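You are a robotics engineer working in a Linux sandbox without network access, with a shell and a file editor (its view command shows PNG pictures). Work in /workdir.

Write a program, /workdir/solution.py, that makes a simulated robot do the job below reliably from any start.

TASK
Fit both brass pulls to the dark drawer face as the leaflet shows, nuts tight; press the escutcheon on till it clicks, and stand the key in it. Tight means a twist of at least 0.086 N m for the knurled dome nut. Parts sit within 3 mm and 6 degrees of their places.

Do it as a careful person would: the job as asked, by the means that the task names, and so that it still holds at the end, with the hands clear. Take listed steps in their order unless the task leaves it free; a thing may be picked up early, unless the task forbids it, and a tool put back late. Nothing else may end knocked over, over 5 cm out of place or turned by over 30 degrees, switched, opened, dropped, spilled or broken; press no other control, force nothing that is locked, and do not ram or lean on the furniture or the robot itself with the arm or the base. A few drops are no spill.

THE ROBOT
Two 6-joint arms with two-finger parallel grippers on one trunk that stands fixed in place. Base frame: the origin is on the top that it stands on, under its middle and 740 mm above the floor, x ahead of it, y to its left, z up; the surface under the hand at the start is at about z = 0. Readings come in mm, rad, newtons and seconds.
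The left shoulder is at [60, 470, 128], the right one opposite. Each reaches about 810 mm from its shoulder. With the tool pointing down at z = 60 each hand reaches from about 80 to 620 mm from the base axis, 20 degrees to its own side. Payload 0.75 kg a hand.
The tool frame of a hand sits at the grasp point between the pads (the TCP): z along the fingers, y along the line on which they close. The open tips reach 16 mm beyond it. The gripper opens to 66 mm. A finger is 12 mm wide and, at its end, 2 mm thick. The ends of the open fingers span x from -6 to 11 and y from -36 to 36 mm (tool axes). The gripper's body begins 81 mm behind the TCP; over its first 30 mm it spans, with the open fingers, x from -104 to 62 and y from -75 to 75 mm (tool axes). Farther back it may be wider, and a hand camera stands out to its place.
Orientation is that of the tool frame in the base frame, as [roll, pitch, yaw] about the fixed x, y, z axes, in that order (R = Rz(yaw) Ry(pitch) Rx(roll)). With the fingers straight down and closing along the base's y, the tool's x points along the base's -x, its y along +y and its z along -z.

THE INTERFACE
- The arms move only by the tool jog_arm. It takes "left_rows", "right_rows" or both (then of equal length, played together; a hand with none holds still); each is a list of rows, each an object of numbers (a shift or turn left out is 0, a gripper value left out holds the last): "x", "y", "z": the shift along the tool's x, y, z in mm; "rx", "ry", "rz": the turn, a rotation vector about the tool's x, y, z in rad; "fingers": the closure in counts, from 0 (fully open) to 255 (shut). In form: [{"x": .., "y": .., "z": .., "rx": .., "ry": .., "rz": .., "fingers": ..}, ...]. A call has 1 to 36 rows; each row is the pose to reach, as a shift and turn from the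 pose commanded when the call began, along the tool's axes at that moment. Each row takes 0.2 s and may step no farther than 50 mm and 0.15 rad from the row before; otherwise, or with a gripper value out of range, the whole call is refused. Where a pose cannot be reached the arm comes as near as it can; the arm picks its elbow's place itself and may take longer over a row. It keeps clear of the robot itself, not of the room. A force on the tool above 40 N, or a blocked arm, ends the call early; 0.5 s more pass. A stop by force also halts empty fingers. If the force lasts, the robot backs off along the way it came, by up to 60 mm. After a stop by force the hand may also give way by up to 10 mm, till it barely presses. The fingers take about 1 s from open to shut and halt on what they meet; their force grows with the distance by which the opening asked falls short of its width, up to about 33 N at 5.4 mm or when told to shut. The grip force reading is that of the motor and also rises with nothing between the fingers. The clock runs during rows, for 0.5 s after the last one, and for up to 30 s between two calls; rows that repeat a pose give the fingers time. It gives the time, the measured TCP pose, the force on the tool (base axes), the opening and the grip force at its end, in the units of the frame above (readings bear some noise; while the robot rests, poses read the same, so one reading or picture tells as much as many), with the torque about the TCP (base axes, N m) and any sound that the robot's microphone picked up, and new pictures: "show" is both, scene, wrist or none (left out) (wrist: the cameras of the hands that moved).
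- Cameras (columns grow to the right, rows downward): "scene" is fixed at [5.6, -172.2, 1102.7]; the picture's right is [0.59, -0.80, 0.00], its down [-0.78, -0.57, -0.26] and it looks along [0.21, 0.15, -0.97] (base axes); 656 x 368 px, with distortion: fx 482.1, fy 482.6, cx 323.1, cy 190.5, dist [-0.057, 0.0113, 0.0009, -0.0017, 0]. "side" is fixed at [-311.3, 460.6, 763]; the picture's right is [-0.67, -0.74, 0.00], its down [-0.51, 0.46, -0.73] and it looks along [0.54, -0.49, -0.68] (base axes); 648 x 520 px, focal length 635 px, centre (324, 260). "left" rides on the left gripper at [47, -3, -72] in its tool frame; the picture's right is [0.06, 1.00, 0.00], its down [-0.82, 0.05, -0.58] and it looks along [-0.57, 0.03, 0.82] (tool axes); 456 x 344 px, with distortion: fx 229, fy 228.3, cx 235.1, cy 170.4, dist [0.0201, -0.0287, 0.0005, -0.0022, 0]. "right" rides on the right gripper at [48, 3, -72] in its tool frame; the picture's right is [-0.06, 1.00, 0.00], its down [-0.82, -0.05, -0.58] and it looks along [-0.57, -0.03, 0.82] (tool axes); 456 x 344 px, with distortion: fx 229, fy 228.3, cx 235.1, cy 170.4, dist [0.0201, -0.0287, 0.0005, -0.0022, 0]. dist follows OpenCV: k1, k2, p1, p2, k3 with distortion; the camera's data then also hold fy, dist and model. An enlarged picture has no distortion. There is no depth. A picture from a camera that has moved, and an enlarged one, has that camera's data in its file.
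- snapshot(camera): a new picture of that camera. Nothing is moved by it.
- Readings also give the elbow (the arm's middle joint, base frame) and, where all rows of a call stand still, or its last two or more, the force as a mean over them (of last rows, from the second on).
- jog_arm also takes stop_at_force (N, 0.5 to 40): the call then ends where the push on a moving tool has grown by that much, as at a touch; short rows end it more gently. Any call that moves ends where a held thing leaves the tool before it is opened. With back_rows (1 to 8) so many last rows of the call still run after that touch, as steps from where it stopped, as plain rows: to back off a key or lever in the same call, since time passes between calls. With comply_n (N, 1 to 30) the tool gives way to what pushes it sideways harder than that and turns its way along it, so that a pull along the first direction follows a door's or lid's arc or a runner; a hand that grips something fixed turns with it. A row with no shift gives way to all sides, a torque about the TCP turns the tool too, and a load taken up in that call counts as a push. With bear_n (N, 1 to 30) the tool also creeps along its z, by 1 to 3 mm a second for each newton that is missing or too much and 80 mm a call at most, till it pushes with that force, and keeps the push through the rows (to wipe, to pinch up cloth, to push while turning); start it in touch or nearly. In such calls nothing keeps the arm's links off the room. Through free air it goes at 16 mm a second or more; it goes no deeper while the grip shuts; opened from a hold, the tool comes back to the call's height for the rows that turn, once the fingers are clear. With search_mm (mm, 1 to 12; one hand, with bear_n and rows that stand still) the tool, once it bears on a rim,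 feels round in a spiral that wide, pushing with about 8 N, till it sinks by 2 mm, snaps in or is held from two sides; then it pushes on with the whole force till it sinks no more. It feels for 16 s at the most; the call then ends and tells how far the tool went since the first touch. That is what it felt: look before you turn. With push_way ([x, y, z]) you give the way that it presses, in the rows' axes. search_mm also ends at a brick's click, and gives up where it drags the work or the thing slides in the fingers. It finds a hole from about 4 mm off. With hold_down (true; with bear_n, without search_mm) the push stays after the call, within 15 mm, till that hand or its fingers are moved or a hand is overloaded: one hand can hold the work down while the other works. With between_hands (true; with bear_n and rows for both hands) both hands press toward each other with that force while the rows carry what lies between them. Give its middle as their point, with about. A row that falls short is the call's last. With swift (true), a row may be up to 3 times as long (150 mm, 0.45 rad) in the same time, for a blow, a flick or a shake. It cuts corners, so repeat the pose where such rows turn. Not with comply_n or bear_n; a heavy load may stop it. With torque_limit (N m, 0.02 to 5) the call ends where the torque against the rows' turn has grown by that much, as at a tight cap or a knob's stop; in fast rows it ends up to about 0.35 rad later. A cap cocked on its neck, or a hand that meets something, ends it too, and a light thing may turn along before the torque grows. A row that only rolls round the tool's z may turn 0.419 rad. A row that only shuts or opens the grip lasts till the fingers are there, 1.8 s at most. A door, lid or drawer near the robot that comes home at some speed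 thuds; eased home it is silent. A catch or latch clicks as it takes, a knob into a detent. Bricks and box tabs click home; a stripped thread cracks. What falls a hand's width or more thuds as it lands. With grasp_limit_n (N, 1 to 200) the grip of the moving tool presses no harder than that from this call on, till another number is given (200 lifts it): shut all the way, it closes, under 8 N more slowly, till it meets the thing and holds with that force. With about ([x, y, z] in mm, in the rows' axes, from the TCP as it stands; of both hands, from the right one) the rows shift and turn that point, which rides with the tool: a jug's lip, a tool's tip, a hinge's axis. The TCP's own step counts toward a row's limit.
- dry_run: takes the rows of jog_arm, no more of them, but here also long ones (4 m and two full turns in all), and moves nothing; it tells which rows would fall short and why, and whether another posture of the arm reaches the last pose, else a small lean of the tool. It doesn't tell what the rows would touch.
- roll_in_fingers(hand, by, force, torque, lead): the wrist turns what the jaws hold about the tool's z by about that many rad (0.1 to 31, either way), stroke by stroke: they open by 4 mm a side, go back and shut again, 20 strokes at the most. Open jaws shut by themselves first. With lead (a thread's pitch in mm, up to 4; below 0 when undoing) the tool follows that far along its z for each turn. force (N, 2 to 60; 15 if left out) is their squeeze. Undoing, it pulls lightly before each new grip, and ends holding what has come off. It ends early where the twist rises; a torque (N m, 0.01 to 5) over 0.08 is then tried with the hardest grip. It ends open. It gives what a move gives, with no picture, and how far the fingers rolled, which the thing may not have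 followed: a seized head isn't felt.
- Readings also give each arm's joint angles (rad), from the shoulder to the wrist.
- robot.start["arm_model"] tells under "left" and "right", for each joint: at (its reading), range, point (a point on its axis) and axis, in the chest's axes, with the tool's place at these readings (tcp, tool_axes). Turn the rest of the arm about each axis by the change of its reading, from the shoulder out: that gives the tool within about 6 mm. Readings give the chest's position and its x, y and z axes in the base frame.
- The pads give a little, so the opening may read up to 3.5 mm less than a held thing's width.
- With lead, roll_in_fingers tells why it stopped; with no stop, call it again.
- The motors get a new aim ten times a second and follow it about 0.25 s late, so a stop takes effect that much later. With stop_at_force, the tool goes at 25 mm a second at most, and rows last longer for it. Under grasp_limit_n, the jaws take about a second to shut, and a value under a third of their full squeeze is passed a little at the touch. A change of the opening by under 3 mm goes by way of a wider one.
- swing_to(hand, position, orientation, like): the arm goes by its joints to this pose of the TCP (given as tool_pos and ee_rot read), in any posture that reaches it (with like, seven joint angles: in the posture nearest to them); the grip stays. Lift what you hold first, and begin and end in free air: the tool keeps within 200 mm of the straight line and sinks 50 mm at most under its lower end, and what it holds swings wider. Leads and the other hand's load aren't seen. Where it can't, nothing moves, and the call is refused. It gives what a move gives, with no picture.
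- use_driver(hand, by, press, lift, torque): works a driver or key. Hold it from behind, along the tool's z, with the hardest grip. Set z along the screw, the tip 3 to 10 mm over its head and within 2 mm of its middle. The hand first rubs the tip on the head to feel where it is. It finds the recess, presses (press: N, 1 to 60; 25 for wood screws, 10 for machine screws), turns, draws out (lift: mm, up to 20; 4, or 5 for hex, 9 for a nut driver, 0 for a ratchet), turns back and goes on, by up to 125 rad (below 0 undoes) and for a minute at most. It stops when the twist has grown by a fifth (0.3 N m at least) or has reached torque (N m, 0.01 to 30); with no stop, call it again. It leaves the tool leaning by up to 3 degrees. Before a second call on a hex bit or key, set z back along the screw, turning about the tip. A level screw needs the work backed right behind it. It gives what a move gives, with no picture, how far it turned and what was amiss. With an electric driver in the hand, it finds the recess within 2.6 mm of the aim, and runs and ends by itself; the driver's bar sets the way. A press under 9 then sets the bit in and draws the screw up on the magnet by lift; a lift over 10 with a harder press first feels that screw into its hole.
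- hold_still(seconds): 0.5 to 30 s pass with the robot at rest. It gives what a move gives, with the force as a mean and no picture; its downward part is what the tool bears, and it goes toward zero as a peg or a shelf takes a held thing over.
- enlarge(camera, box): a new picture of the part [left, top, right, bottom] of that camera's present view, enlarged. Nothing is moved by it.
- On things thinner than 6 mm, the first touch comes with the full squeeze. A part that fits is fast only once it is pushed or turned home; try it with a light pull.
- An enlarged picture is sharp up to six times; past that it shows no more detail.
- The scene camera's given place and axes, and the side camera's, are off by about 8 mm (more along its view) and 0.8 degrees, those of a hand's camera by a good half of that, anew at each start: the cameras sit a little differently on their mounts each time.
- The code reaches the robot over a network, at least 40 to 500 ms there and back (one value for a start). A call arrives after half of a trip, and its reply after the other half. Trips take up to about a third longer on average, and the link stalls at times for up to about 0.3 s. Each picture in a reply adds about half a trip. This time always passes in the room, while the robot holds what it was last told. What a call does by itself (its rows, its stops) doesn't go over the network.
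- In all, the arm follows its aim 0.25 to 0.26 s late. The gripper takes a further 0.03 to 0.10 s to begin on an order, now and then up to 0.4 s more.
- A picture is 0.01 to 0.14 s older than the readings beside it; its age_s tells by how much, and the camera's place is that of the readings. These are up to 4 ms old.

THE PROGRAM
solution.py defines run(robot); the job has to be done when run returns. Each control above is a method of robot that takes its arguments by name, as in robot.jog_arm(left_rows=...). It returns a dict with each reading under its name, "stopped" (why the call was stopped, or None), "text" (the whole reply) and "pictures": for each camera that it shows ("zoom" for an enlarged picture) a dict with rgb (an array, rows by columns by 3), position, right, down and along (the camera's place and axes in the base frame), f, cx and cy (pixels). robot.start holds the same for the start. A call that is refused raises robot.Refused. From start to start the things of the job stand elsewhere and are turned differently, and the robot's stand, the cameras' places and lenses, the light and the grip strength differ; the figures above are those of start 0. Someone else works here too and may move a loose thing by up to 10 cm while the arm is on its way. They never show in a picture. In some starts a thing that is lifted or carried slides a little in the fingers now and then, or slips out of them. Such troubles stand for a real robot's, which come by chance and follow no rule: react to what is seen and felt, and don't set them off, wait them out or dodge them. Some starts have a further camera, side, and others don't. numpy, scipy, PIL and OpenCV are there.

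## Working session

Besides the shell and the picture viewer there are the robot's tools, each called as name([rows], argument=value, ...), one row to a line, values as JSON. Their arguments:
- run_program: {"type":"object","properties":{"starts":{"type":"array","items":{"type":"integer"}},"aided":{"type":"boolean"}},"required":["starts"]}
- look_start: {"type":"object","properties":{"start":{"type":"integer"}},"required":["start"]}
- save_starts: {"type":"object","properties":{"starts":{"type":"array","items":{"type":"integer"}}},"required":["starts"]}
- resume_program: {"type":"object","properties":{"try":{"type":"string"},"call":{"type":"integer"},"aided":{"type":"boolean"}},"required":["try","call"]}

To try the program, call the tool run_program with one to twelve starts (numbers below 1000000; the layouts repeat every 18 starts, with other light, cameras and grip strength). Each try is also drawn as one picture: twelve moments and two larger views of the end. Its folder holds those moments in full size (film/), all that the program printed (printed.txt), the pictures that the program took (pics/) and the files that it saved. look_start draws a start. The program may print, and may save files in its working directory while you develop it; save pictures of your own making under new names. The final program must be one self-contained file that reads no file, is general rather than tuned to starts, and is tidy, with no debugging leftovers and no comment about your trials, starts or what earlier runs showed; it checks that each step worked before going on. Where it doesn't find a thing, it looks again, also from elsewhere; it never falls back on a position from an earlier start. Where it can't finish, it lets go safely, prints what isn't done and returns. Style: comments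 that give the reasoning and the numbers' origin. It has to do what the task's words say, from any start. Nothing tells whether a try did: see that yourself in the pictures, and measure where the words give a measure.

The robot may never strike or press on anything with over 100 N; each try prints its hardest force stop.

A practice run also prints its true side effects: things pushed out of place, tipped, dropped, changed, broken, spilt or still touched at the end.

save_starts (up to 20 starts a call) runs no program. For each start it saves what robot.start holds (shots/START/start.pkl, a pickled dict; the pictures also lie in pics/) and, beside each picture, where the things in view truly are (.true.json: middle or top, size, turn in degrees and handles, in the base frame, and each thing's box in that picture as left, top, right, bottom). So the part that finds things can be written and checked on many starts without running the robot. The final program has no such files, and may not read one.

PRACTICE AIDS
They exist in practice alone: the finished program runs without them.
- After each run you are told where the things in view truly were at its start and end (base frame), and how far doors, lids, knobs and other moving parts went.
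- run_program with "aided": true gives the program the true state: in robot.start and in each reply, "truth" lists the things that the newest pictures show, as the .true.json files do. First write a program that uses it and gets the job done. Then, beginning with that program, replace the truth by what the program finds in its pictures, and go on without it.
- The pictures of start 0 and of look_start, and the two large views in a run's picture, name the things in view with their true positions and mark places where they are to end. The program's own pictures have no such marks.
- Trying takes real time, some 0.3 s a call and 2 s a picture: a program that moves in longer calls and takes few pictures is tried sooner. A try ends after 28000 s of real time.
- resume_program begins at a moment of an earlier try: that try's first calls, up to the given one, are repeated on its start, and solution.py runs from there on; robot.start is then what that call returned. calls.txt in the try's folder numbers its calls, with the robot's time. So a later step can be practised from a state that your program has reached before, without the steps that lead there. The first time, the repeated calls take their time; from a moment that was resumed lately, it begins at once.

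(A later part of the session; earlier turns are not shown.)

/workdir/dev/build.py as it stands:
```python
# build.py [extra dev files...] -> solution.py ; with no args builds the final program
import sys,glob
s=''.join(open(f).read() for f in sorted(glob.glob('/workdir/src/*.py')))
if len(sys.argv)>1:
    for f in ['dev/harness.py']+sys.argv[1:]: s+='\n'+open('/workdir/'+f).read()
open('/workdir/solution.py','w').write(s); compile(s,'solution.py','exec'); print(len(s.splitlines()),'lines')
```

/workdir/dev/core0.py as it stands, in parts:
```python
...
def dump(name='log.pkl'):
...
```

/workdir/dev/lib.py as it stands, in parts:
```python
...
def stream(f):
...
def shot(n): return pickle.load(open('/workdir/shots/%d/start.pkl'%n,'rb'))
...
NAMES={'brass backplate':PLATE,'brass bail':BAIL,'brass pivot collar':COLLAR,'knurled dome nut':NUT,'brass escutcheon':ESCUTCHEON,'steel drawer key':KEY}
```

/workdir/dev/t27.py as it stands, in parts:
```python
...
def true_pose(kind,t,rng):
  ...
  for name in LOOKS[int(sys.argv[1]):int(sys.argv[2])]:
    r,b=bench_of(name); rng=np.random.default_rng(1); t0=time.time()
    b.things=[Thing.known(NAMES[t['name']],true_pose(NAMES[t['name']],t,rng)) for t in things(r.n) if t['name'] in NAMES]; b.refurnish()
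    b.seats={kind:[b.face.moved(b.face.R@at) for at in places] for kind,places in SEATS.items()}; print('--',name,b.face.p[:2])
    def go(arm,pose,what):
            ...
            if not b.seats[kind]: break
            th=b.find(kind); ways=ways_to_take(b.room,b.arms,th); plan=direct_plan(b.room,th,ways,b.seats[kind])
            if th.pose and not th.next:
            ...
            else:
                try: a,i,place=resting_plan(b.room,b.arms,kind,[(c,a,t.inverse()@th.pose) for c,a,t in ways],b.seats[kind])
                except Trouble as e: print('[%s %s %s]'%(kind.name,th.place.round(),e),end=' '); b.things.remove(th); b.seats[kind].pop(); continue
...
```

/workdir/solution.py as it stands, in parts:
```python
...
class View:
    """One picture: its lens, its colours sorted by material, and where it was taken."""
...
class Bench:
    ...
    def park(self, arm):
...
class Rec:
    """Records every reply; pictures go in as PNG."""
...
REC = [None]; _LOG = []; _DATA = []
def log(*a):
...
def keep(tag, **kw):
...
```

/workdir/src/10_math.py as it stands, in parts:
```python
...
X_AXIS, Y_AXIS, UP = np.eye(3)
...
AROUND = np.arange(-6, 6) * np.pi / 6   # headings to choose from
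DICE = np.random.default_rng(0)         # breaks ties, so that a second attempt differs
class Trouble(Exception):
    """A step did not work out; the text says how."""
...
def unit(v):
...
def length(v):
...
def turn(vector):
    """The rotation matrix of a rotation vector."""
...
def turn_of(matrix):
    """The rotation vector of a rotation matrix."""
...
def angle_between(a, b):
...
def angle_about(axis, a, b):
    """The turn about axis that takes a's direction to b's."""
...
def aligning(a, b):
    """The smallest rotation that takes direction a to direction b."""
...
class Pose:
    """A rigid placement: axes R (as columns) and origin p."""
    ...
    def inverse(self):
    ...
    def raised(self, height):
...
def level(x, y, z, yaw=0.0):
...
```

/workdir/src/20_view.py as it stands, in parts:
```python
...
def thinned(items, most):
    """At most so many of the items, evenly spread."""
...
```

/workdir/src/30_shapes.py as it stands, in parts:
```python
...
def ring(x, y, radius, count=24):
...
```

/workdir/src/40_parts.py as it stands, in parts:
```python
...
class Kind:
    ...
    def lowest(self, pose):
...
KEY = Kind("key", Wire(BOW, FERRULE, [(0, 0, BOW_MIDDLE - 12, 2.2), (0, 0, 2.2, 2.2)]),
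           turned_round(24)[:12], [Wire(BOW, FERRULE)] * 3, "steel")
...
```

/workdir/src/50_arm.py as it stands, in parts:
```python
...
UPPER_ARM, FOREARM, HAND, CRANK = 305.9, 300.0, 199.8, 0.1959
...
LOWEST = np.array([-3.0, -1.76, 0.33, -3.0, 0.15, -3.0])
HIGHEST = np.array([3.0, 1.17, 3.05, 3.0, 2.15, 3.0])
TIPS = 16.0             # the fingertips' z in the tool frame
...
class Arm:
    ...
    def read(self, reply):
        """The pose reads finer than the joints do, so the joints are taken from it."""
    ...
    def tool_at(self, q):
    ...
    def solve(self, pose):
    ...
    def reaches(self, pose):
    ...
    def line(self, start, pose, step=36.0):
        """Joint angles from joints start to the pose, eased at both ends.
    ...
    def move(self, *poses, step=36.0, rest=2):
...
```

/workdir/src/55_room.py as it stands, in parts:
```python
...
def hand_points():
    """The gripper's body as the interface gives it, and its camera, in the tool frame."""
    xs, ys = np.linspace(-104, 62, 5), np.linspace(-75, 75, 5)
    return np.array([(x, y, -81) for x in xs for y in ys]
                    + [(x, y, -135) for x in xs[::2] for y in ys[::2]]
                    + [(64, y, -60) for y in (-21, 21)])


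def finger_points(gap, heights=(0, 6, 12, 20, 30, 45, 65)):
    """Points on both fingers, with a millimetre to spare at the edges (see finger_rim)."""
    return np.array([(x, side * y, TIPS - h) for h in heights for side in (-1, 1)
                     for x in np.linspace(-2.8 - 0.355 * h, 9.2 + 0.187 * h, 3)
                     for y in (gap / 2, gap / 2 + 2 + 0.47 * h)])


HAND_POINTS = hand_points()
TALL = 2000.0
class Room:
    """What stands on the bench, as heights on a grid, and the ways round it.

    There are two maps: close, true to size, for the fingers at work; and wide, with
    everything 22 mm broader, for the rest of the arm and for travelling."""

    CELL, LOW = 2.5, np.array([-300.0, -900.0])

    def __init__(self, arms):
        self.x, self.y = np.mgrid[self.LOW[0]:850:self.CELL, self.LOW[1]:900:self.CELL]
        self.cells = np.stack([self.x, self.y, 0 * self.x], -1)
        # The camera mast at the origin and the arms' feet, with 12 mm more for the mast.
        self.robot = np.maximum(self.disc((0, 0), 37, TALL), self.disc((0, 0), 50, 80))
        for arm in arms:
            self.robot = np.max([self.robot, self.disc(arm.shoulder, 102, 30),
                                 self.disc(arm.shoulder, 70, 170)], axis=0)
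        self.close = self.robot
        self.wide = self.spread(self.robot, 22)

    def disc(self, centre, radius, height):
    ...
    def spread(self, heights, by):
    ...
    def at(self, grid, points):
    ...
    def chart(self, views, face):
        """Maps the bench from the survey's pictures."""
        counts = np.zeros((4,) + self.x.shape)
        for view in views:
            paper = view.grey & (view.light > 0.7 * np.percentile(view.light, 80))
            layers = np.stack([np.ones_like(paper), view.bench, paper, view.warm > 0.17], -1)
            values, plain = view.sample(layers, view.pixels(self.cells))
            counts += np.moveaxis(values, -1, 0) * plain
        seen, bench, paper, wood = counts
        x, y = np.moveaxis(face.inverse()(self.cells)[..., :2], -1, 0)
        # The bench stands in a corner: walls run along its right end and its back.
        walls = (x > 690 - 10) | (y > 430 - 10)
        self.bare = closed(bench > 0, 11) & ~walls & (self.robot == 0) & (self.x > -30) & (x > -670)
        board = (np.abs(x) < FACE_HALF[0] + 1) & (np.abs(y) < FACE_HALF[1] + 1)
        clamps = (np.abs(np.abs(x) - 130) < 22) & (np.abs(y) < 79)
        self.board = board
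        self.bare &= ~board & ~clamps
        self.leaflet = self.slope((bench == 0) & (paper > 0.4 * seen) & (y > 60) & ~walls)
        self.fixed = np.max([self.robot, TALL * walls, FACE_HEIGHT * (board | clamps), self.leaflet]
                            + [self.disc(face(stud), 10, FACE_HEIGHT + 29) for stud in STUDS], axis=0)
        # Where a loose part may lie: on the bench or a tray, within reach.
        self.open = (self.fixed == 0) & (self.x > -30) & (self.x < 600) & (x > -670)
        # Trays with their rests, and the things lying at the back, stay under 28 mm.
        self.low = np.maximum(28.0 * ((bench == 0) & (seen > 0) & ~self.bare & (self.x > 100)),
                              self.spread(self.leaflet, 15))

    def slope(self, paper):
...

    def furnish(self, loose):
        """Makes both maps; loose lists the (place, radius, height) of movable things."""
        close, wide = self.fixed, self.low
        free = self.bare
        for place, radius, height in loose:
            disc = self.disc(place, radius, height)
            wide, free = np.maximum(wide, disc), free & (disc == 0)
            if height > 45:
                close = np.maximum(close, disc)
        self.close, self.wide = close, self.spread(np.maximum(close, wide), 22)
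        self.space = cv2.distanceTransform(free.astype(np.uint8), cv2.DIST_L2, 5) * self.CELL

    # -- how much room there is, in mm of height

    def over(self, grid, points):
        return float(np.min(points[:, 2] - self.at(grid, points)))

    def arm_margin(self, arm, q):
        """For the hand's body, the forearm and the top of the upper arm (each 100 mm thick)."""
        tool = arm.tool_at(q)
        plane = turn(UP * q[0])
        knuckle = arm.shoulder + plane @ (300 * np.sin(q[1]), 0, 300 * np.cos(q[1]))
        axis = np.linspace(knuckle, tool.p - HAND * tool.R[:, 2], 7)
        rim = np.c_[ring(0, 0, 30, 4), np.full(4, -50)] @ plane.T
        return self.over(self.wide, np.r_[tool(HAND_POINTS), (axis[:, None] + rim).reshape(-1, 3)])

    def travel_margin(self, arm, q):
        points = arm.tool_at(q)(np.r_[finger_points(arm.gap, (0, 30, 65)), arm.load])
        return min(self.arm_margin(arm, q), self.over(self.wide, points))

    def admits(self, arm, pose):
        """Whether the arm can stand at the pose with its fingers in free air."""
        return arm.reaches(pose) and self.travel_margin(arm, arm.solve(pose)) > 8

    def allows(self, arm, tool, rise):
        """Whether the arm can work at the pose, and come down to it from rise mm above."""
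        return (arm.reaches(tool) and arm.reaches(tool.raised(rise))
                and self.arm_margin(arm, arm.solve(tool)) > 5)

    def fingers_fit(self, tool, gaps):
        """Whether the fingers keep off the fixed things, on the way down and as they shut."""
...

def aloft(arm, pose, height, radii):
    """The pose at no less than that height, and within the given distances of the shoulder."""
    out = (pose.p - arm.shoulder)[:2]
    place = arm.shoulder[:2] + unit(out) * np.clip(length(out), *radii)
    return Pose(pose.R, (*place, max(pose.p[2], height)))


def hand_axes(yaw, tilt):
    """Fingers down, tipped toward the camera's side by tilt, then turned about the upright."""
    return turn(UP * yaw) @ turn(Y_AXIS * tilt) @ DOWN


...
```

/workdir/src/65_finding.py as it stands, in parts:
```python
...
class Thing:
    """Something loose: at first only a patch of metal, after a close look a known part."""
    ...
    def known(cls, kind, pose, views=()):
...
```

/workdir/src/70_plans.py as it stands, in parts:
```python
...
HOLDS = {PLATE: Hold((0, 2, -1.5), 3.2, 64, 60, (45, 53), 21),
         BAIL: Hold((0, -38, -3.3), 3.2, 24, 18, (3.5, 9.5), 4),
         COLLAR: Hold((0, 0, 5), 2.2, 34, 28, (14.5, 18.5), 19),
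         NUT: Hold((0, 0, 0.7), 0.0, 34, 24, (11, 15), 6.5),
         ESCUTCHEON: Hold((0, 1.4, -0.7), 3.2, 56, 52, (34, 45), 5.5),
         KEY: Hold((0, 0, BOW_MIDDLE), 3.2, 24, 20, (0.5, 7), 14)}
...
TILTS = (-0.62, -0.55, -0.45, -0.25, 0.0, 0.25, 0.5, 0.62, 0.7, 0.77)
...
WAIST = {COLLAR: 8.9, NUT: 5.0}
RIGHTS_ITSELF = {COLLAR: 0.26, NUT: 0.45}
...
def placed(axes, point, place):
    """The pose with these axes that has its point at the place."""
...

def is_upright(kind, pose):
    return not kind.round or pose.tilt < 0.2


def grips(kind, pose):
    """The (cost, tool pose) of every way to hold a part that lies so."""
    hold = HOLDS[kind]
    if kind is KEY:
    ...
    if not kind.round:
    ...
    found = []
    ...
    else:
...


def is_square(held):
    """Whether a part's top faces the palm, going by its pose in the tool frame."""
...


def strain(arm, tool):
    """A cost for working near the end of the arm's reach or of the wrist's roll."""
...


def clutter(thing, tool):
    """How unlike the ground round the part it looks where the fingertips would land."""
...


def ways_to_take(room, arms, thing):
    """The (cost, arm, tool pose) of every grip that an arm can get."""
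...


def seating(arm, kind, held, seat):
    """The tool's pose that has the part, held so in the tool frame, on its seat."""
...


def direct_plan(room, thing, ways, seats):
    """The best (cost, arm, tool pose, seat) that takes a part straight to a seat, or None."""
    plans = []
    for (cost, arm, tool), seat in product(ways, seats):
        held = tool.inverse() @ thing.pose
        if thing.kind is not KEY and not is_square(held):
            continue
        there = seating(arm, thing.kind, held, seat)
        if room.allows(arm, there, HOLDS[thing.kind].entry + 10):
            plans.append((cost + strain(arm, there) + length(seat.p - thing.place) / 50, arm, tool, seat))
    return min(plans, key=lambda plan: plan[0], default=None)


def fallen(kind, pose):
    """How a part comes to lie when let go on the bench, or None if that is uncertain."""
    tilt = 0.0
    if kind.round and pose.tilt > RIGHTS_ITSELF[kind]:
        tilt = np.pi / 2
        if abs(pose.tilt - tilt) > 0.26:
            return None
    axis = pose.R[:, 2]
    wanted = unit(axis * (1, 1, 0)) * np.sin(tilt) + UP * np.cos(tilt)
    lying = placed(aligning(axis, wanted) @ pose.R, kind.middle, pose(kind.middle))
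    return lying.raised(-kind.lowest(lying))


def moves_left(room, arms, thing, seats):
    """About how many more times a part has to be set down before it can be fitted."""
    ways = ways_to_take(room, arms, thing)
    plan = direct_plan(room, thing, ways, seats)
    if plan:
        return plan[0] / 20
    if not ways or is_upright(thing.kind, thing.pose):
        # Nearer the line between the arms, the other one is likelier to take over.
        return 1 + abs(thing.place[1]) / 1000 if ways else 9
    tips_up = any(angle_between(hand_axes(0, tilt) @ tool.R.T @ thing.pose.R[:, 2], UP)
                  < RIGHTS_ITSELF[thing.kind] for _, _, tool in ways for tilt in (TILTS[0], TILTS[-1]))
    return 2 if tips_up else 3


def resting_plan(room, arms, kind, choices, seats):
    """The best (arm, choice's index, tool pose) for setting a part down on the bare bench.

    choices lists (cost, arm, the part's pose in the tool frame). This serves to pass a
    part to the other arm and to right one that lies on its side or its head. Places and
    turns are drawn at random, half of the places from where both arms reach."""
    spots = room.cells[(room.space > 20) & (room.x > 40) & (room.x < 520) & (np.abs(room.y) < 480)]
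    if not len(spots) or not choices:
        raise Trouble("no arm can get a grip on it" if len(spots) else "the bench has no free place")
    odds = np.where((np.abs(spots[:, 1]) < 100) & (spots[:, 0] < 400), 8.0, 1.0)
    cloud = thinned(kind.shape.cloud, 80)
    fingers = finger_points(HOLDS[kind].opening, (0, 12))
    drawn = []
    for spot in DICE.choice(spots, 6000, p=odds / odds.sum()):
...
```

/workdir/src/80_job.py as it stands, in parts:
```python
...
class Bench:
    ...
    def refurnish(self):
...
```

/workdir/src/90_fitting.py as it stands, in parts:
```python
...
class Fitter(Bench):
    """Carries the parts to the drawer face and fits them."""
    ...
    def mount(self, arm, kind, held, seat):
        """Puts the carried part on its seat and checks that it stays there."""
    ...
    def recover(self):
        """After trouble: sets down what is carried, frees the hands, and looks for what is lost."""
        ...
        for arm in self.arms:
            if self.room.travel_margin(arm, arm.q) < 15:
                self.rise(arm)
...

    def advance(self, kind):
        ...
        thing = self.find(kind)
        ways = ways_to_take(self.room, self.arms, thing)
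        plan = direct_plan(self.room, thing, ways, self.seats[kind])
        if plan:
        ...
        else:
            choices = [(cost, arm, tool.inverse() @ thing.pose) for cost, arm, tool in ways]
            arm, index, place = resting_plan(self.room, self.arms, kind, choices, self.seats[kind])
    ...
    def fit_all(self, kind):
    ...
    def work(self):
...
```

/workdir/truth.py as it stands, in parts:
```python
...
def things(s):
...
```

```bash
cd /workdir; python - <<'E'
p='src/55_room.py'; s=open(p).read()
s=s.replace("xs, ys = np.linspace(-104, 62, 5), np.linspace(-75, 75, 5)","xs, ys = np.linspace(-104, 62, 7), np.linspace(-75, 75, 7)")
s=s.replace('''    """Points on both fingers, with a millimetre to spare at the edges (see finger_rim)."""''','''    """Points on both fingers at some heights above their tips (see finger_rim)."""''')
s=s.replace("np.linspace(-2.8 - 0.355 * h, 9.2 + 0.187 * h, 3)","np.linspace(-1.8 - 0.355 * h, 8.2 + 0.187 * h, 3)")
s=s.replace('''    There are two maps: close, true to size, for the fingers at work; and wide, with
    everything 22 mm broader, for the rest of the arm and for travelling."""''','''    There are three maps. close is true to size, for the fingers at work. near has
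    everything 8 mm broader, and the arm must keep out of it. wide has everything
    22 mm broader, and the arm keeps out of it where it can."""''')
s=s.replace('''        # The camera mast at the origin and the arms' feet, with 12 mm more for the mast.
        self.robot = np.maximum(self.disc((0, 0), 37, TALL), self.disc((0, 0), 50, 80))''','''        # The camera mast at the origin, and the arms' feet.
        self.robot = np.maximum(self.disc((0, 0), 32, TALL), self.disc((0, 0), 50, 80))''')
s=s.replace('''        self.close = self.robot
        self.wide = self.spread(self.robot, 22)
''','''        self.close, self.near, self.wide = (self.spread(self.robot, by) for by in (0, 8, 22))
''')
s=s.replace('''        self.low = np.maximum(28.0 * ((bench == 0) & (seen > 0) & ~self.bare & (self.x > 100)),
                              self.spread(self.leaflet, 15))
''','''        self.low = 28.0 * ((bench == 0) & (seen > 0) & ~self.bare & (self.x > 100))
''')
a=s.index('    def furnish('); b=s.index('def aloft(')
s=s[:a]+'''    def furnish(self, loose):
        """Makes the maps; loose lists the (place, radius, height) of movable things."""
        self.close, heights, free = self.fixed, np.maximum(self.fixed, self.low), self.bare
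        for place, radius, height in loose:
            disc = self.disc(place, radius, height)
            heights, free = np.maximum(heights, disc), free & (disc == 0)
            if height > 70:
                self.close = np.maximum(self.close, disc)
        self.near = self.spread(heights, 8)
        self.wide = self.spread(np.maximum(heights, self.spread(self.leaflet, 15)), 22)
        self.space = cv2.distanceTransform(free.astype(np.uint8), cv2.DIST_L2, 5) * self.CELL

    # -- how much room there is

    def margins(self, arm, q, fingers=True):
        """The arm's least height over the near and the wide map, in mm.

        It counts the hand's body, the forearm (100 mm thick) and, unless they are at
        work, the fingers with what they hold."""
        tool = arm.tool_at(q)
        plane = turn(UP * q[0])
        knuckle = arm.shoulder + plane @ (300 * np.sin(q[1]), 0, 300 * np.cos(q[1]))
        axis = np.linspace(knuckle, tool.p - HAND * tool.R[:, 2], 9)
        rim = np.c_[ring(0, 0, 30, 4), np.full(4, -50)] @ plane.T
        points = np.r_[tool(HAND_POINTS), (axis[:, None] + rim).reshape(-1, 3)]
        if fingers:
            points = np.r_[points, tool(np.r_[finger_points(arm.gap, (0, 30, 65)), arm.load])]
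        return [float(np.min(points[:, 2] - self.at(grid, points))) for grid in (self.near, self.wide)]

    def admits(self, arm, pose):
        """Whether the arm can stand at the pose with its fingers in free air."""
        return arm.reaches(pose) and self.margins(arm, arm.solve(pose))[1] > 8

    def squeeze(self, arm, tool, rise):
        """A cost for working at the pose and coming down to it from rise mm above;
        infinite if the arm does not reach or does not fit."""
        if not (arm.reaches(tool) and arm.reaches(tool.raised(rise))):
            return np.inf
        near, wide = self.margins(arm, arm.solve(tool), fingers=False)
        # The wrist is 540 mm out when the elbow has 55 degrees left to straighten.
        stretch = max(length(tool.p - HAND * tool.R[:, 2] - arm.shoulder) - 540, 0) / 40
        return np.inf if near < 5 else 3 * (wide < 5) + stretch + 0.1 * abs(arm.solve(tool)[5])

    def finger_squeeze(self, tool, gaps):
        """A cost for the fingers' nearness to fixed things, on the way down and as they shut."""
        points = tool(np.concatenate([finger_points(gap) for gap in gaps]))
        heights = self.at(self.close, points[:, None] + np.c_[ring(0, 0, 3, 6), np.zeros(6)])
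        inside = (heights > 0) & (points[:, 2:] < heights - 4)
        return np.inf if inside.all(1).any() else 0.3 * inside.sum()

    def in_sight(self, eye, points, grid):
        steps = np.linspace(points, np.broadcast_to(eye, np.shape(points)), 60)[1:]
        return np.all(steps[..., 2] > self.at(grid, steps), axis=0)

    # -- getting about

    def perch(self, arm, pose):
        """The pose raised as little as will put it in free air."""
        heights = np.arange(0, 100, 12)
        margins = np.array([self.margins(arm, np.clip(arm.solve(pose.raised(height)), LOWEST, HIGHEST))
                            for height in heights])
        return pose.raised(heights[np.argmax(np.minimum(margins[:, 0], 18) + 100 * (margins[:, 1] > 18))])

    def go(self, arm, pose, rest=2):
        """Takes the arm to a pose: straight up into free air, across, and straight down."""
        start, end = self.perch(arm, arm.tool), self.perch(arm, pose)
        first, last = (np.clip(arm.solve(p), LOWEST, HIGHEST) for p in (start, end))
        least = min(8, self.margins(arm, first)[0], self.margins(arm, last)[0]) - 3
        routes = [[]] + [[aloft(arm, start, height, radii, heading), aloft(arm, end, height, radii, heading)]
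                         for height in (0, 125, 175, 235) for radii in ((0, 900), (320, 500), (320, 380))
                         for heading in (2.0, 1.1)]
        best = np.inf, None
        for route in routes:
            path = [first]
            for point in route + [end]:
                path += arm.line(path[-1], point)
            near, wide = np.array([self.margins(arm, q) for q in path]).T
            cost = np.sum(wide < 12) + len(path) / 20
            if near.min() >= max(least, -20) and cost < best[0]:
                best = cost, route
                if wide.min() >= 12:
                    break
        if best[1] is None:
            raise Trouble(f"there is no clear way for the {arm.name} arm")
        poses, before = [], arm.tool
        for point in [start] + best[1] + [end, pose]:
            if length(point.p - before.p) + 100 * length(turn_of(point.R @ before.R.T)) > 0.5:
                poses.append(point)
            before = point
        arm.move(*(poses or [pose]), rest=rest)


'''+s[b:]
a=s.index('def aloft('); b=s.index('def hand_axes(')
s=s[:a]+'''def aloft(arm, pose, height, radii, heading):
    """The pose at no less than that height, within the given distances of the shoulder,
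    and swung no farther toward the other arm than the heading; 1.1 rad clears the mast."""
    out = (pose.p - arm.shoulder) * (1, 1, 0)
    swing = turn(UP * arm.side * max(-arm.side * angle_about(UP, X_AXIS, out) - heading, 0))
    place = arm.shoulder + swing @ unit(out) * np.clip(length(out), *radii)
    return Pose(swing @ pose.R, (*place[:2], max(pose.p[2], height)))


'''+s[b:]
open(p,'w').write(s)

p='src/70_plans.py'; s=open(p).read()
a=s.index('def grips('); b=s.index('def is_square(')
s=s[:a]+'''def square_grips(kind, pose):
    """The (cost, tool pose) of every hold in which a part that lies so can be fitted."""
    hold = HOLDS[kind]
    if kind is KEY:
        # Flat on the bow, with the tips 8 mm past its middle. Tipping adds to the reach.
        return [(2 * abs(tilt), placed(pose.R @ hand_axes(yaw, tilt), hold.point - 8 * UP, pose(hold.tips)))
                for yaw in (-np.pi / 2, np.pi / 2) for tilt in np.linspace(-0.9, 0.9, 13)]
    if not kind.round:
        return [(0, placed(pose.R @ hand_axes(yaw, 0), hold.point, pose(hold.tips))) for yaw in (0, np.pi)]
    return [(0, placed(hand_axes(yaw, 0), hold.point, pose(hold.tips))) for yaw in AROUND if pose.tilt < 0.2]


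def tipped_grips(kind, pose):
    """The same for holds that only serve to move a part on the bench.

    The hand tips about its closing line: to lean away from the mast or the leaflet,
    or, across the axis of a round part that is not upright, to turn that over."""
    if kind is KEY:
        return []
    if not kind.round:
        return [(3 * abs(tilt), placed(pose.R @ hand_axes(yaw, tilt), pivot, pose(HOLDS[kind].tips)))
                for yaw in (0, np.pi) for tilt in (-0.45, -0.25, 0.25, 0.5)
                for pivot in [np.array([3.2 + 3 * np.sign(tilt), 0, TIPS])]]
    heading = angle_about(UP, X_AXIS, pose.R[:, 2])
    found = []
    for yaw, tilt in product((heading, heading + np.pi) if 0.2 < pose.tilt < 2.9 else AROUND, TILTS):
        tool = placed(hand_axes(yaw, tilt), (3.2, 0, TIPS - 4), pose(UP * WAIST[kind]))
        sunk = kind.lowest(pose) + 1 - tool(finger_points(0, [0]))[:, 2].min()
        found.append((3 * abs(tilt), tool.raised(max(sunk, 0))))
    return found


'''+s[b:]
a=s.index('def is_upright('); b=s.index('def square_grips(')
s=s[:a]+s[b:]
a=s.index('def strain('); b=s.index('def clutter(')
s=s[:a]+s[b:]
a=s.index('def ways_to_take('); b=s.index('def seating(')
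s=s[:a]+'''def ways_to_take(room, arms, thing, grips):
    """The (cost, arm, tool pose) of those grips that an arm can get."""
    hold, ways = HOLDS[thing.kind], []
    for cost, tool in grips(thing.kind, thing.pose):
        if thing.kind is not KEY:       # which would be in its own way
            cost += room.finger_squeeze(tool, (hold.opening, hold.shut[0])) + clutter(thing, tool)
        ways += [(cost + room.squeeze(arm, tool, 20), arm, tool) for arm in arms if cost < np.inf]
    return [way for way in ways if way[0] < np.inf]


'''+s[b:]
a=s.index('def direct_plan('); b=s.index('def fallen(')
s=s[:a]+'''def direct_plan(room, thing, ways, seats):
    """The best (cost, arm, tool pose, seat) that takes a part straight to a seat, or None."""
    kind, plans = thing.kind, []
    for (cost, arm, tool), seat in product(ways, seats):
        there = seating(arm, kind, tool.inverse() @ thing.pose, seat)
        cost += room.squeeze(arm, there, HOLDS[kind].entry + 10) + length(seat.p - thing.place) / 50
        plans.append((cost, arm, tool, seat))
    return min((plan for plan in plans if plan[0] < np.inf), key=lambda plan: plan[0], default=None)


'''+s[b:]
a=s.index('def fallen(')
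s=s[:a]+'''def fallen(kind, pose):
    """How a part comes to lie when let go on the bench, or None if that is uncertain."""
    tilt = 0.0 if pose.tilt < RIGHTS_ITSELF.get(kind, 0.2) else np.pi / 2
    if tilt and not (kind.round and abs(pose.tilt - tilt) < 0.26):
        return None
    axis = pose.R[:, 2]
    wanted = unit(axis * (1, 1, 0)) * np.sin(tilt) + UP * np.cos(tilt)
    lying = placed(aligning(axis, wanted) @ pose.R, kind.middle, pose(kind.middle))
    return lying.raised(-kind.lowest(lying))


def moves_left(room, arms, thing, seats):
    """About how many more times a part has to be set down before it can be fitted."""
    if thing.pose.tilt < 0.2:
        ways = ways_to_take(room, arms, thing, square_grips)
        plan = direct_plan(room, thing, ways, seats)
        # Nearer the line between the arms, the other one is likelier to take over.
        return plan[0] / 20 if plan else 1 + abs(thing.place[1]) / 1000 + 0.5 * (not ways)
    righting = [cost for cost, _, tool in ways_to_take(room, arms, thing, tipped_grips)
                for tilt in (TILTS[0], TILTS[-1])
                if angle_between(hand_axes(0, tilt) @ tool.R.T @ thing.pose.R[:, 2], UP) < RIGHTS_ITSELF[thing.kind]]
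    return 2 + min(righting, default=20) / 20


def resting_plan(room, arms, kind, choices, seats):
    """The best (arm, choice's index, tool pose) for setting a part down on the bare bench.

    choices lists (cost, arm, the part's pose in the tool frame). This serves to pass a
    part to the other arm and to right one that lies on its side or its head. Places and
    turns are drawn at random, more of the places from where both arms reach."""
    spots = room.cells[(room.space > 20) & (room.x > 40) & (room.x < 560) & (np.abs(room.y) < 480)]
    odds = np.where((np.abs(spots[:, 1]) < 100) & (spots[:, 0] < 400), 8.0, 1.0)
    groups = {}         # by how the part comes to lie
    for (index, (cost, arm, held)), tilt in product(enumerate(choices), TILTS):
        pose = Pose(hand_axes(0, tilt)) @ held
        lying = fallen(kind, pose)
        if lying and not (tilt and is_square(held)):
            cost += 6 * abs(lying.tilt - pose.tilt) + abs(tilt)
            groups.setdefault(round(lying.tilt), []).append((cost, index, tilt))
    cloud = thinned(kind.shape.cloud, 80)
    fingers = finger_points(HOLDS[kind].opening, (0, 12))
    for steps, group in sorted(groups.items()) if len(spots) else []:
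        drawn, plans = [], []
        for spot in DICE.choice(spots, 4000, p=odds / odds.sum()):
            cost, index, tilt = group[DICE.integers(len(group))]
            _, arm, held = choices[index]
            tool = placed(hand_axes(DICE.uniform(-np.pi, np.pi), tilt), held(kind.middle), spot)
            points = tool(np.r_[held(cloud), fingers])
            tool, free = tool.raised(-points[:, 2].min()), room.at(room.space, points).min()
            if free > 8 and arm.reaches(tool):
                drawn.append((cost + 25 / min(free, 35), index, tool))
        for cost, index, tool in sorted(drawn, key=lambda item: item[0] + abs(item[2].p[1]) / 100):
            _, arm, held = choices[index]
            cost += room.squeeze(arm, tool, 20)
            if cost < np.inf:
                left = moves_left(room, arms, Thing.known(kind, fallen(kind, tool @ held)), seats)
                plans.append((left + cost / 20, arm, index, tool))
                if len(plans) >= 250 or sum(plan[0] < steps + 0.9 for plan in plans) >= 20:
                    break
        if plans:
            return min(plans, key=lambda plan: plan[0])[1:]
    raise Trouble(f"there is no way to take the {kind.name} and set it down")
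'''
open(p,'w').write(s)
p='src/90_fitting.py'; s=open(p).read()
s=s.replace("ways = ways_to_take(self.room, self.arms, thing)\n","ways = ways_to_take(self.room, self.arms, thing, square_grips)\n")
s=s.replace('''            choices = [(cost''','''            ways = ways or ways_to_take(self.room, self.arms, thing, tipped_grips)
            choices = [(cost''')
s=s.replace("if self.room.travel_margin(arm, arm.q) < 15:","if self.room.margins(arm, arm.q)[0] < 15:")
open(p,'w').write(s)
p='dev/t27.py'; s=open(p).read()
s=s.replace("ways=ways_to_take(b.room,b.arms,th);","ways=ways_to_take(b.room,b.arms,th,square_grips);")
s=s.replace("                try: a,i,place","                ways=ways or ways_to_take(b.room,b.arms,th,tipped_grips)\n                try: a,i,place")
s=s.replace("true_pose(NAMES[t['name']],t,rng)) for t in things(r.n) if t['name'] in NAMES]; b.refurnish()\n    b.seats","G@true_pose(NAMES[t['name']],t,rng)) for t in things(r.n) if t['name'] in NAMES]; b.refurnish()\n    b.seats")
s=s.replace("rng=np.random.default_rng(1); t0=time.time()","rng=np.random.default_rng(1); t0=time.time(); G=b.face@level(round((b.face.p[0]-15)/50)*50+15,round(b.face.p[1]/50)*50,36,-np.pi/2).inverse()")
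open(p,'w').write(s)
E
(python dev/t27.py 0 4 > v/o1.txt 2>&1 &  python dev/t27.py 4 8 > v/o2.txt 2>&1; wait); cat v/o1.txt v/o2.txt
```

```text
-- 014_start16 [259.9  104.47]
[backplate [207. 488.  20.] there is no way to take the backplate and set it down] ba:l5.8 ba:l3.5 ba:l7.2 co:r6.8 <co r t180(40)>123,-45 t90(36)> <co l t90(36)>92,247 t0(40)> co:l3.4 co:r6.4 co:l3.3 nu:r3.8 <nu l t0(14)>147,162 t0(14)> nu:l2.7 nu:r7.3 nu:l5.3 <es r t0(-0)>133,20 t0(-0)> es:l3.4 ke:r9.9(t26) 37s
-- 015_start2 [265.57  52.84]
ba:l5.8 ba:l13.6 ba:l6.7 ba:l5.2 co:r5.6 <co r t0(32)>157,7 t0(26)> co:r2.4 co:r11.7 co:l5.6 <nu r t90(40)>142,-12 t0(32)> nu:r3.0 nu:r2.5 nu:r9.4 nu:l3.8 es:r6.5 ke:r8.6(t-0) 31s
-- 015_start3 [320.96   1.15]
ba:l5.8 ba:l12.7 ba:l5.3 ba:l9.6 <co r t90(-0)>151,22 t90(-0)> <co l t90(36)>222,12 t0(40)> co:l2.4 co:r5.2 co:r3.9 <co r t90(-0)>210,-41 t90(-0)> <co l t90(36)>210,32 t0(40)> co:l3.3 nu:r7.0 nu:r3.6 nu:l5.1 <nu r t0(-0)>210,5 t0(-0)> nu:l4.0 es:r6.5 ke:r8.0(t9) 58s
-- 015_start4 [316.41  11.8 ]
ba:l5.9 <ba l t0(-0)>193,19 t0(-0)> ba:r3.6 ba:l8.7 <ba l t26(26)>213,-10 t0(-0)> ba:r2.9 co:r4.9 co:r4.7 co:l9.3 co:l5.4 nu:r4.5 nu:r6.2 <nu r t0(14)>215,-12 t0(14)> nu:l3.2 nu:l10.0 es:r6.2 ke:r8.1(t17) 27s
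-- 015_start9 [269.62  54.29]
ba:l8.9 ba:l10.8 ba:l4.7 ba:l7.4 co:r6.7 co:r6.7 co:r11.8 co:l2.3 nu:r3.5 nu:r3.7 nu:r9.4 nu:l8.6 es:r7.3 ke:r8.6(t-0) 14s
-- 015_start12 [312.3  107.17]
ba:l5.6 ba:l10.0 ba:l3.5 ba:l4.4 <co r t0(14)>187,-77 t0(14)> co:r2.8 co:r8.0 <co r t0(-0)>147,10 t0(-0)> co:l4.7 co:l5.2 nu:r1.9 nu:l5.4 <nu r t0(36)>220,62 t0(36)> nu:l3.3 nu:l5.8 <es r t0(-0)>165,5 t0(-0)> es:l3.9 ke:r10.4(t43) 33s
-- 015_start13 [322.94   5.23]
ba:l5.6 <ba l t21(21)>171,8 t0(-0)> ba:r4.2 [bail [206. 392.   3.] there is no way to take the bail and set it down] ba:l3.2 <co r t90(-0)>177,-80 t90(-0)> <co l t90(36)>215,60 t0(40)> co:l2.3 co:r3.8 co:r6.2 <co r t0(-0)>180,5 t0(-0)> co:l4.1 nu:r5.2 nu:r10.2 <nu r t0(-0)>195,7 t0(-0)> nu:l3.3 nu:l4.5 es:r7.3 ke:r8.0(t17) 41s
-- 015_start15 [317.92  55.95]
ba:l5.9 ba:l11.1 ba:l4.4 ba:r4.3 co:r4.4 co:r8.4 <co r t0(-0)>182,10 t0(-0)> co:l3.6 co:l4.8 nu:r6.5 nu:l4.3 <nu r t90(32)>200,-32 t0(40)> nu:r3.1 <nu r t0(36)>172,102 t0(36)> nu:l3.9 es:r7.8 ke:r9.1(t17) 37s
```

```bash
cd /workdir; python - <<'E'
import cv2,glob,numpy as np
a=cv2.imread('shots/0/pics/'+[f.split('/')[-1] for f in glob.glob('shots/0/pics/*side.png')][0]); b=cv2.imread(glob.glob('shots/13/pics/*scene.png')[0])
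f=lambda i:np.clip((i/255.)**.55*255,0,255).astype(np.uint8)
b=cv2.resize(b[:300,:420],None,fx=1.73,fy=1.73,interpolation=cv2.INTER_CUBIC)
cv2.imwrite('v/a.png',np.hstack([f(a)[:519],f(b)[:519]]))
E
```

```text
(no output)
```

View /workdir/v/a.png

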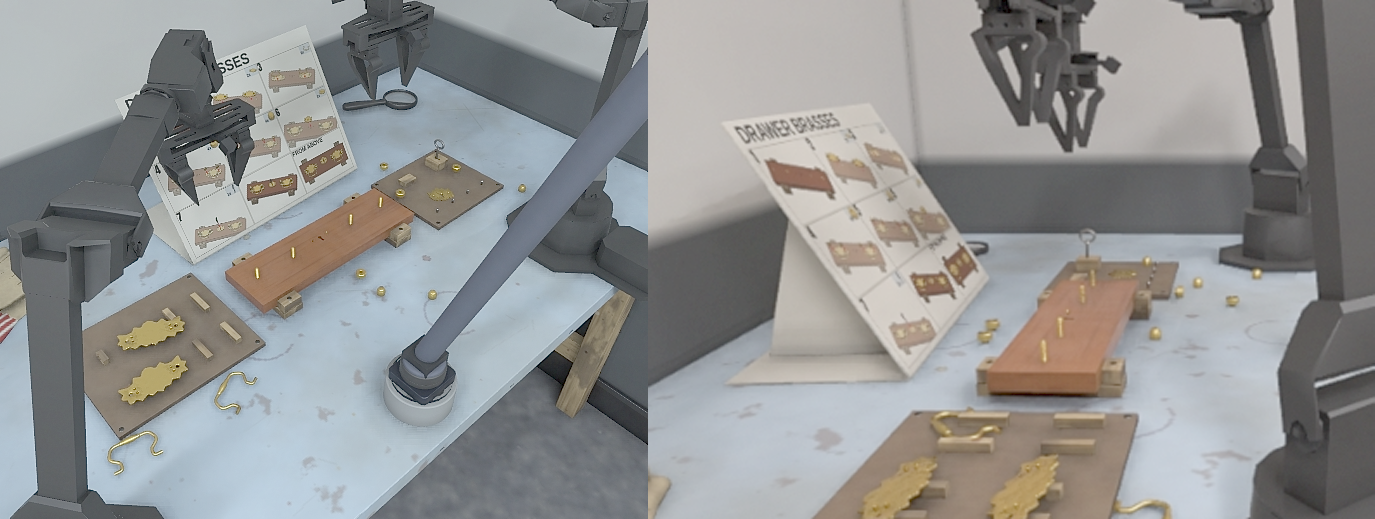

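```bash
cd /workdir; python - <<'E'
p='src/55_room.py'; s=open(p).read()
s=s.replace('''            self.robot = np.max([self.robot, self.disc(arm.shoulder, 102, 30),
                                 self.disc(arm.shoulder, 70, 170)], axis=0)''','''            for radius, height in ((102, 30), (70, 85), (48, 170)):
                self.robot = np.maximum(self.robot, self.disc(arm.shoulder, radius, height))''')
open(p,'w').write(s)
E
ls runs/015_start2 runs/012_start0; head -c 600 runs/012_start0/calls.txt; tail -n 2 runs/015_start2/calls.txt | cut -c1-200; tail -n 1 runs/015_start2/log.txt; cat dev/res.py | head -20 | cut -c1-200
cat > dev/job.py <<'E'
import io
def P3(p): return '%s y%.0f t%.0f'%(p.p.round(1),p.yaw*57.3,p.tilt*57.3)
class _P(pickle.Pickler):
    def persistent_id(s,o):
        if isinstance(o,type) and o.__name__ in('Pose','Arm','Thing','View') : return ('class',o.__name__)
        if isinstance(o,Kind): return ('kind',o.name)
        if isinstance(o,Rec): return ('robot',)
class _U(pickle.Unpickler):
    def persistent_load(s,i):
        return globals()[i[1]] if i[0]=='class' else {k.name:k for k in HOLDS}[i[1]] if i[0]=='kind' else REC[0]
def dumps(o):
    f=io.BytesIO(); _P(f,4).dump(o); return zlib.compress(f.getvalue())
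def loads(b): return _U(io.BytesIO(zlib.decompress(b))).load()
def light(o,**k):
    o=copy.copy(o); o.__dict__.update(k); return o
def checkpoint(b,what):
    arms=[]
    for a in b.arms:
        w=View.__new__(View); w.__dict__={k:a.whole.__dict__[k] for k in('lens','dist','size','zoom','camera')}
        arms.append(light(a,whole=w,reply={k:v for k,v in a.reply.items() if k!='pictures'}))
    d={k:v for k,v in b.__dict__.items() if k not in('room','arms','things','carried','robot')}
    d.update(arms=arms,things=[light(t,views=[]) for t in b.things],carried=b.carried and (b.arms.index(b.carried[0]),)+tuple(b.carried[1:]))
    keep('check',what=what,blob=dumps(d)); log('CHECK',what)
def keep_room(b): keep('room',blob=dumps({k:getattr(b.room,k) for k in('bare','board','leaflet','fixed','open','low')}))
def restore(blob,room):
    b=Fitter.__new__(Fitter); b.__dict__.update(loads(blob)); b.room=Room(b.arms); b.room.__dict__.update(loads(room)); b.refurnish()
    if b.carried: b.carried=(b.arms[b.carried[0]],)+tuple(b.carried[1:])
    return b
def state(b):
    return dict(face=(b.face.R,b.face.p),arms=[(a.offsets,(a.base.R,a.base.p),a.mount.R,a.mount.p,a.balance,a.bias,a.learned,a.given_mount.R) for a in b.arms])
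def wrap_(owner,name,after=None,before=None):
    f=owner[name] if isinstance(owner,dict) else getattr(owner,name)
    def g(*a,**k):
        if before: before(*a,**k)
        r=f(*a,**k)
        if after: after(r,*a,**k)
        return r
    if isinstance(owner,dict): owner[name]=g
    else: setattr(owner,name,g)
def _seen(v,s,*a): v.n=REC[0].n; keep('view',arm=s.name,q=s.q,cam=(v.camera.R,v.camera.p),gap=s.gap,balance=s.balance,args=a)
def F(a): return np.round(a.reply[a.name+'_contact_force']).astype(int)
def _agree(r,kind,pose,views):
    if sys._getframe(2).f_code.co_name!='rated':
        who=sys._getframe(2).f_code.co_name; keep('fit',who=who,kind=kind.name,R=pose.R,p=pose.p,views=[v.n for v in views],score=r); log('   fit',who,kind.name,P3(pose),'%.2f'%r)
def _ident(r,kinds,views,place,face):
    log(' identify',[k.name[:3] for k in kinds],place.round(),'->','%.2f'%r[0],r[1] and r[1].name,r[2] and P3(r[2]))
    keep('fit',who='identify',kind=r[1] and r[1].name,R=r[2] and r[2].R,p=r[2].p if r[2] else place,views=[v.n for v in views],score=r[0])
def install():
    G=globals()
    wrap_(Arm,'look',_seen); wrap_(G,'agreement',_agree); wrap_(G,'identify',_ident)
    wrap_(Bench,'sighted',lambda r,b,a,t:log(' sighted',a.name,t.place.round(),'%.0f'%t.size,'->',r and (r.place.round(),round(r.size))))
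    wrap_(Bench,'take_stock',lambda r,b,v:log('stock',*['%s%d,%d/%d'%(t.metal[0],*t.place[:2],t.size) for t in b.things]))
    wrap_(Fitter,'advance',before=lambda b,k:checkpoint(b,k.name))
    wrap_(Fitter,'mount',before=lambda b,a,k,h,s:(checkpoint(b,'mount '+k.name),log(' MOUNT',k.name,a.name,s.p.round(1))),after=lambda r,b,a,k,h,s:log('DONE',k.name))
    wrap_(Fitter,'pick',before=lambda b,a,t,tool:log(' PICK',t.kind.name,a.name,P3(t.pose),'tool t%.0f q5 %.1f'%(180-tool.tilt*57.3,a.solve(tool)[5])),after=lambda r,b,a,t,tool:log('  held',P3(r),'gap',a.gap,a.reply[a.name+'_gripper_force']))
    wrap_(Fitter,'put',before=lambda b,a,k,h,tool:log(' PUT',k.name,a.name,P3(tool@h),'tool t%.0f'%(180-tool.tilt*57.3)))
    wrap_(Fitter,'measure_held',lambda r,b,a,k,h,s:log('  in hand moved',(r.p-h.p).round(1),(turn_of(r.R@h.R.T)*57.3).round(1),'gap',a.gap))
    wrap_(Fitter,'recover',before=lambda b:checkpoint(b,'recover'))
    S={}
    wrap_(Arm,'settle',before=lambda a,pose,pt,*x,**k:S.update(n=REC[0].n,goal=pose(pt),pt=pt),after=lambda r,a,pose,pt,*x,**k:log('   settle %.2f in %d'%(r,REC[0].n-S['n']),(a.tool(pt)-pose(pt)).round(1)))
    wrap_(Arm,'sink',lambda r,a,d,pt:log('   sink %.1f'%d,(a.tool(pt)-S['goal']).round(1) if np.allclose(S.get('pt',9),pt) else a.tool(pt).round(1),F(a)))
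    wrap_(Arm,'roll',lambda r,a,ang,*x,**k:log('   roll %.2f q5 %.2f T %.2f'%(ang,a.q[5],a.twist),a.tool((0,0,TIPS)).round(1),'gap',a.gap,a.reply['stopped'] or ''))
    wrap_(Arm,'grip',lambda r,a,g:g==0 and log('   shut',a.gap))
    def _read(r,a,reply):
        if REC[0] and (reply.get('stopped') or 'heard' in reply['text']): log('   !!',[l[:260] for l in reply['text'].splitlines() if not l.startswith(('left_','right_','time','chest'))])
    wrap_(Arm,'read',_read)
    _init=Trouble.__init__
    def init(s,*a): _init(s,*a); log('TROUBLE',*a)
    Trouble.__init__=init
    wrap_(Bench,'learn',lambda r,b:(log('face',P3(b.face),'cpu %.0f'%time.process_time()),keep('state',**state(b)),keep_room(b)))
RESUME=None; ONLY={}
_run=run
def run(robot):
    robot=REC[0]=Rec(robot); install()
    try:
        if RESUME:
            b=restore(*[base64.b64decode(x) for x in RESUME]); keep('state',**state(b)); keep_room(b); log('resumed')
            resumed(b)
        else:
            for pos,kinds in ONLY.items():
                if np.allclose(robot.start['left_tool_pos'],pos,atol=.3):
                    for k in list(SEATS):
                        v=SEATS.pop(k)
                        if k.name[:3] in kinds: SEATS[k]=v
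            _run(robot)
    except Exception: log(traceback.format_exc()); print(traceback.format_exc()[-400:])
    log('END cpu %.0f'%time.process_time())
def resumed(b):
    if b.carried: b.recover()
    for kind in b.seats:
        if b.seats[kind]: b.fit_all(kind)
    for a in b.arms: b.park(a)
E
cat > dev/resume.py <<'E'
# resume.py TRY CALL [extra dev files]: builds solution.py to go on from that checkpoint
import sys,base64,subprocess; sys.path.insert(0,'dev')
from lib import stream
D=stream('runs/%s/data.pkl'%sys.argv[1]); c=[d for d in D if d['tag']=='check' and d['n']==int(sys.argv[2])][-1]; r=[d for d in D if d['tag']=='room'][-1]
open('dev/_state.py','w').write('RESUME=%r\n'%([base64.b64encode(x['blob']).decode() for x in(c,r)],)); print(c['what'])
subprocess.run(['python','dev/build.py','dev/job.py','dev/_state.py']+sys.argv[3:])
E
cat > dev/only.py <<'E'
# only.py 0:bac,bai 3:col ... -> builds a solution that fits only those kinds at those starts
import sys,subprocess; sys.path.insert(0,'dev')
from lib import shot
open('dev/_only.py','w').write('ONLY=%r\n'%{tuple(shot(int(a.split(':')[0]))['left_tool_pos']):a.split(':')[1].split(',') for a in sys.argv[1:]})
subprocess.run(['python','dev/build.py','dev/job.py','dev/_only.py'])
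E
python dev/only.py 0:esc,key 12:esc,key 4:bac,bai; python -m pyflakes solution.py 2>&1 | head
```

```text
runs/012_start0:
calls.txt
data.pkl
film
film.png
log.txt
pics
printed.txt
rec.pkl
solution.py

runs/015_start2:
calls.txt
data.pkl
film
film.png
log.txt
pics
printed.txt
rec.pkl
solution.py
1 0.9 s swing_to
2 4.6 s jog_arm
3 5.4 s swing_to
4 8.8 s jog_arm
5 9.8 s jog_arm
6 13.1 s jog_arm
7 13.2 s enlarge
8 14.8 s jog_arm
9 14.9 s enlarge
10 16.4 s jog_arm
11 20.6 s jog_arm
12 22.2 s jog_arm
13 23.2 s jog_arm
14 24.9 s jog_arm
15 25.9 s jog_arm
16 26.9 s jog_arm
17 28.3 s jog_arm
18 29.9 s jog_arm
19 31.3 s jog_arm
20 31.4 s enlarge
21 34.2 s jog_arm
22 34.3 s enlarge
23 36.0 s jog_arm
24 37.1 s jog_arm
25 38.1 s jog_arm
26 39.1 s jog_arm
27 40.1 s jog_arm
28 41.1 s jog_arm
29 42.1 s jog_arm
30 43.2 s jog_arm
31 44.2 s jog_arm
32 45.6 s jog_arm
33 47.4 s jog_arm
34 47.5 s enlarge
158 345.8 s enlarge
159 348.6 s jog_arm
[158 345] brass [ 332.94 -392.86   10.  ] 16.50553321838379
def resumed(robot):
    st=dict(robot.start); st['arm_model']={'left':{'point':[None,[60,470,0]]},'right':{'point':[None,[60,-470,0]]}}
    st['pictures']={h:robot.snapshot(camera=h)['pictures'][h] for h in('left','right')}
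    robot.start=st; return robot
def preset_n(robot,key):
    n,p,yaw,A=CAL8[key]
    arms=[Arm(robot,h) for h in('left','right')]
    for a,(o,r,R,t) in zip(arms,A):
        a.offsets=np.array(o); a.rise=r; a.mount=Pose(orthonormal(np.array(R)),t)
        a.given_mount.R=turn((-.4902,-.4612,1.4594) if a.side>0 else (-.4696,-.4979,1.5742))
    return n,arms,level(*p,yaw)
def tr(r,name,near):
    T=[t for t in r.get('truth',[]) if name in t['name']] if isinstance(r.get('truth'),list) else [t for t in (r.get('truth') or {}).get('things',[]) if name in t['name']]
    T.sort(key=lambda t:length(np.subtract(t['centre'],near)))
    return {k:T[0][k] for k in('centre','yaw','tilt')} if T else None
def extra(r):
    return ' | '.join(l for l in r['text'].split('\n') if not l.startswith(('left','right','time_s','chest','truth')))[:300]
def roll(a,angle,step=.4,rest=1,**kw):
    n=int(np.ceil(abs(angle)/step)); rows=[{'rz':angle*(k+1)/n} for k in range(n)]; rows+=rows[-1:]*rest
    a.read(a.robot.jog_arm(**{a.name+'_rows':rows},**kw)); a.aim=a.aim.copy(); a.aim[5]+=angle
2176 lines
python3.13: No module named pyflakes
```

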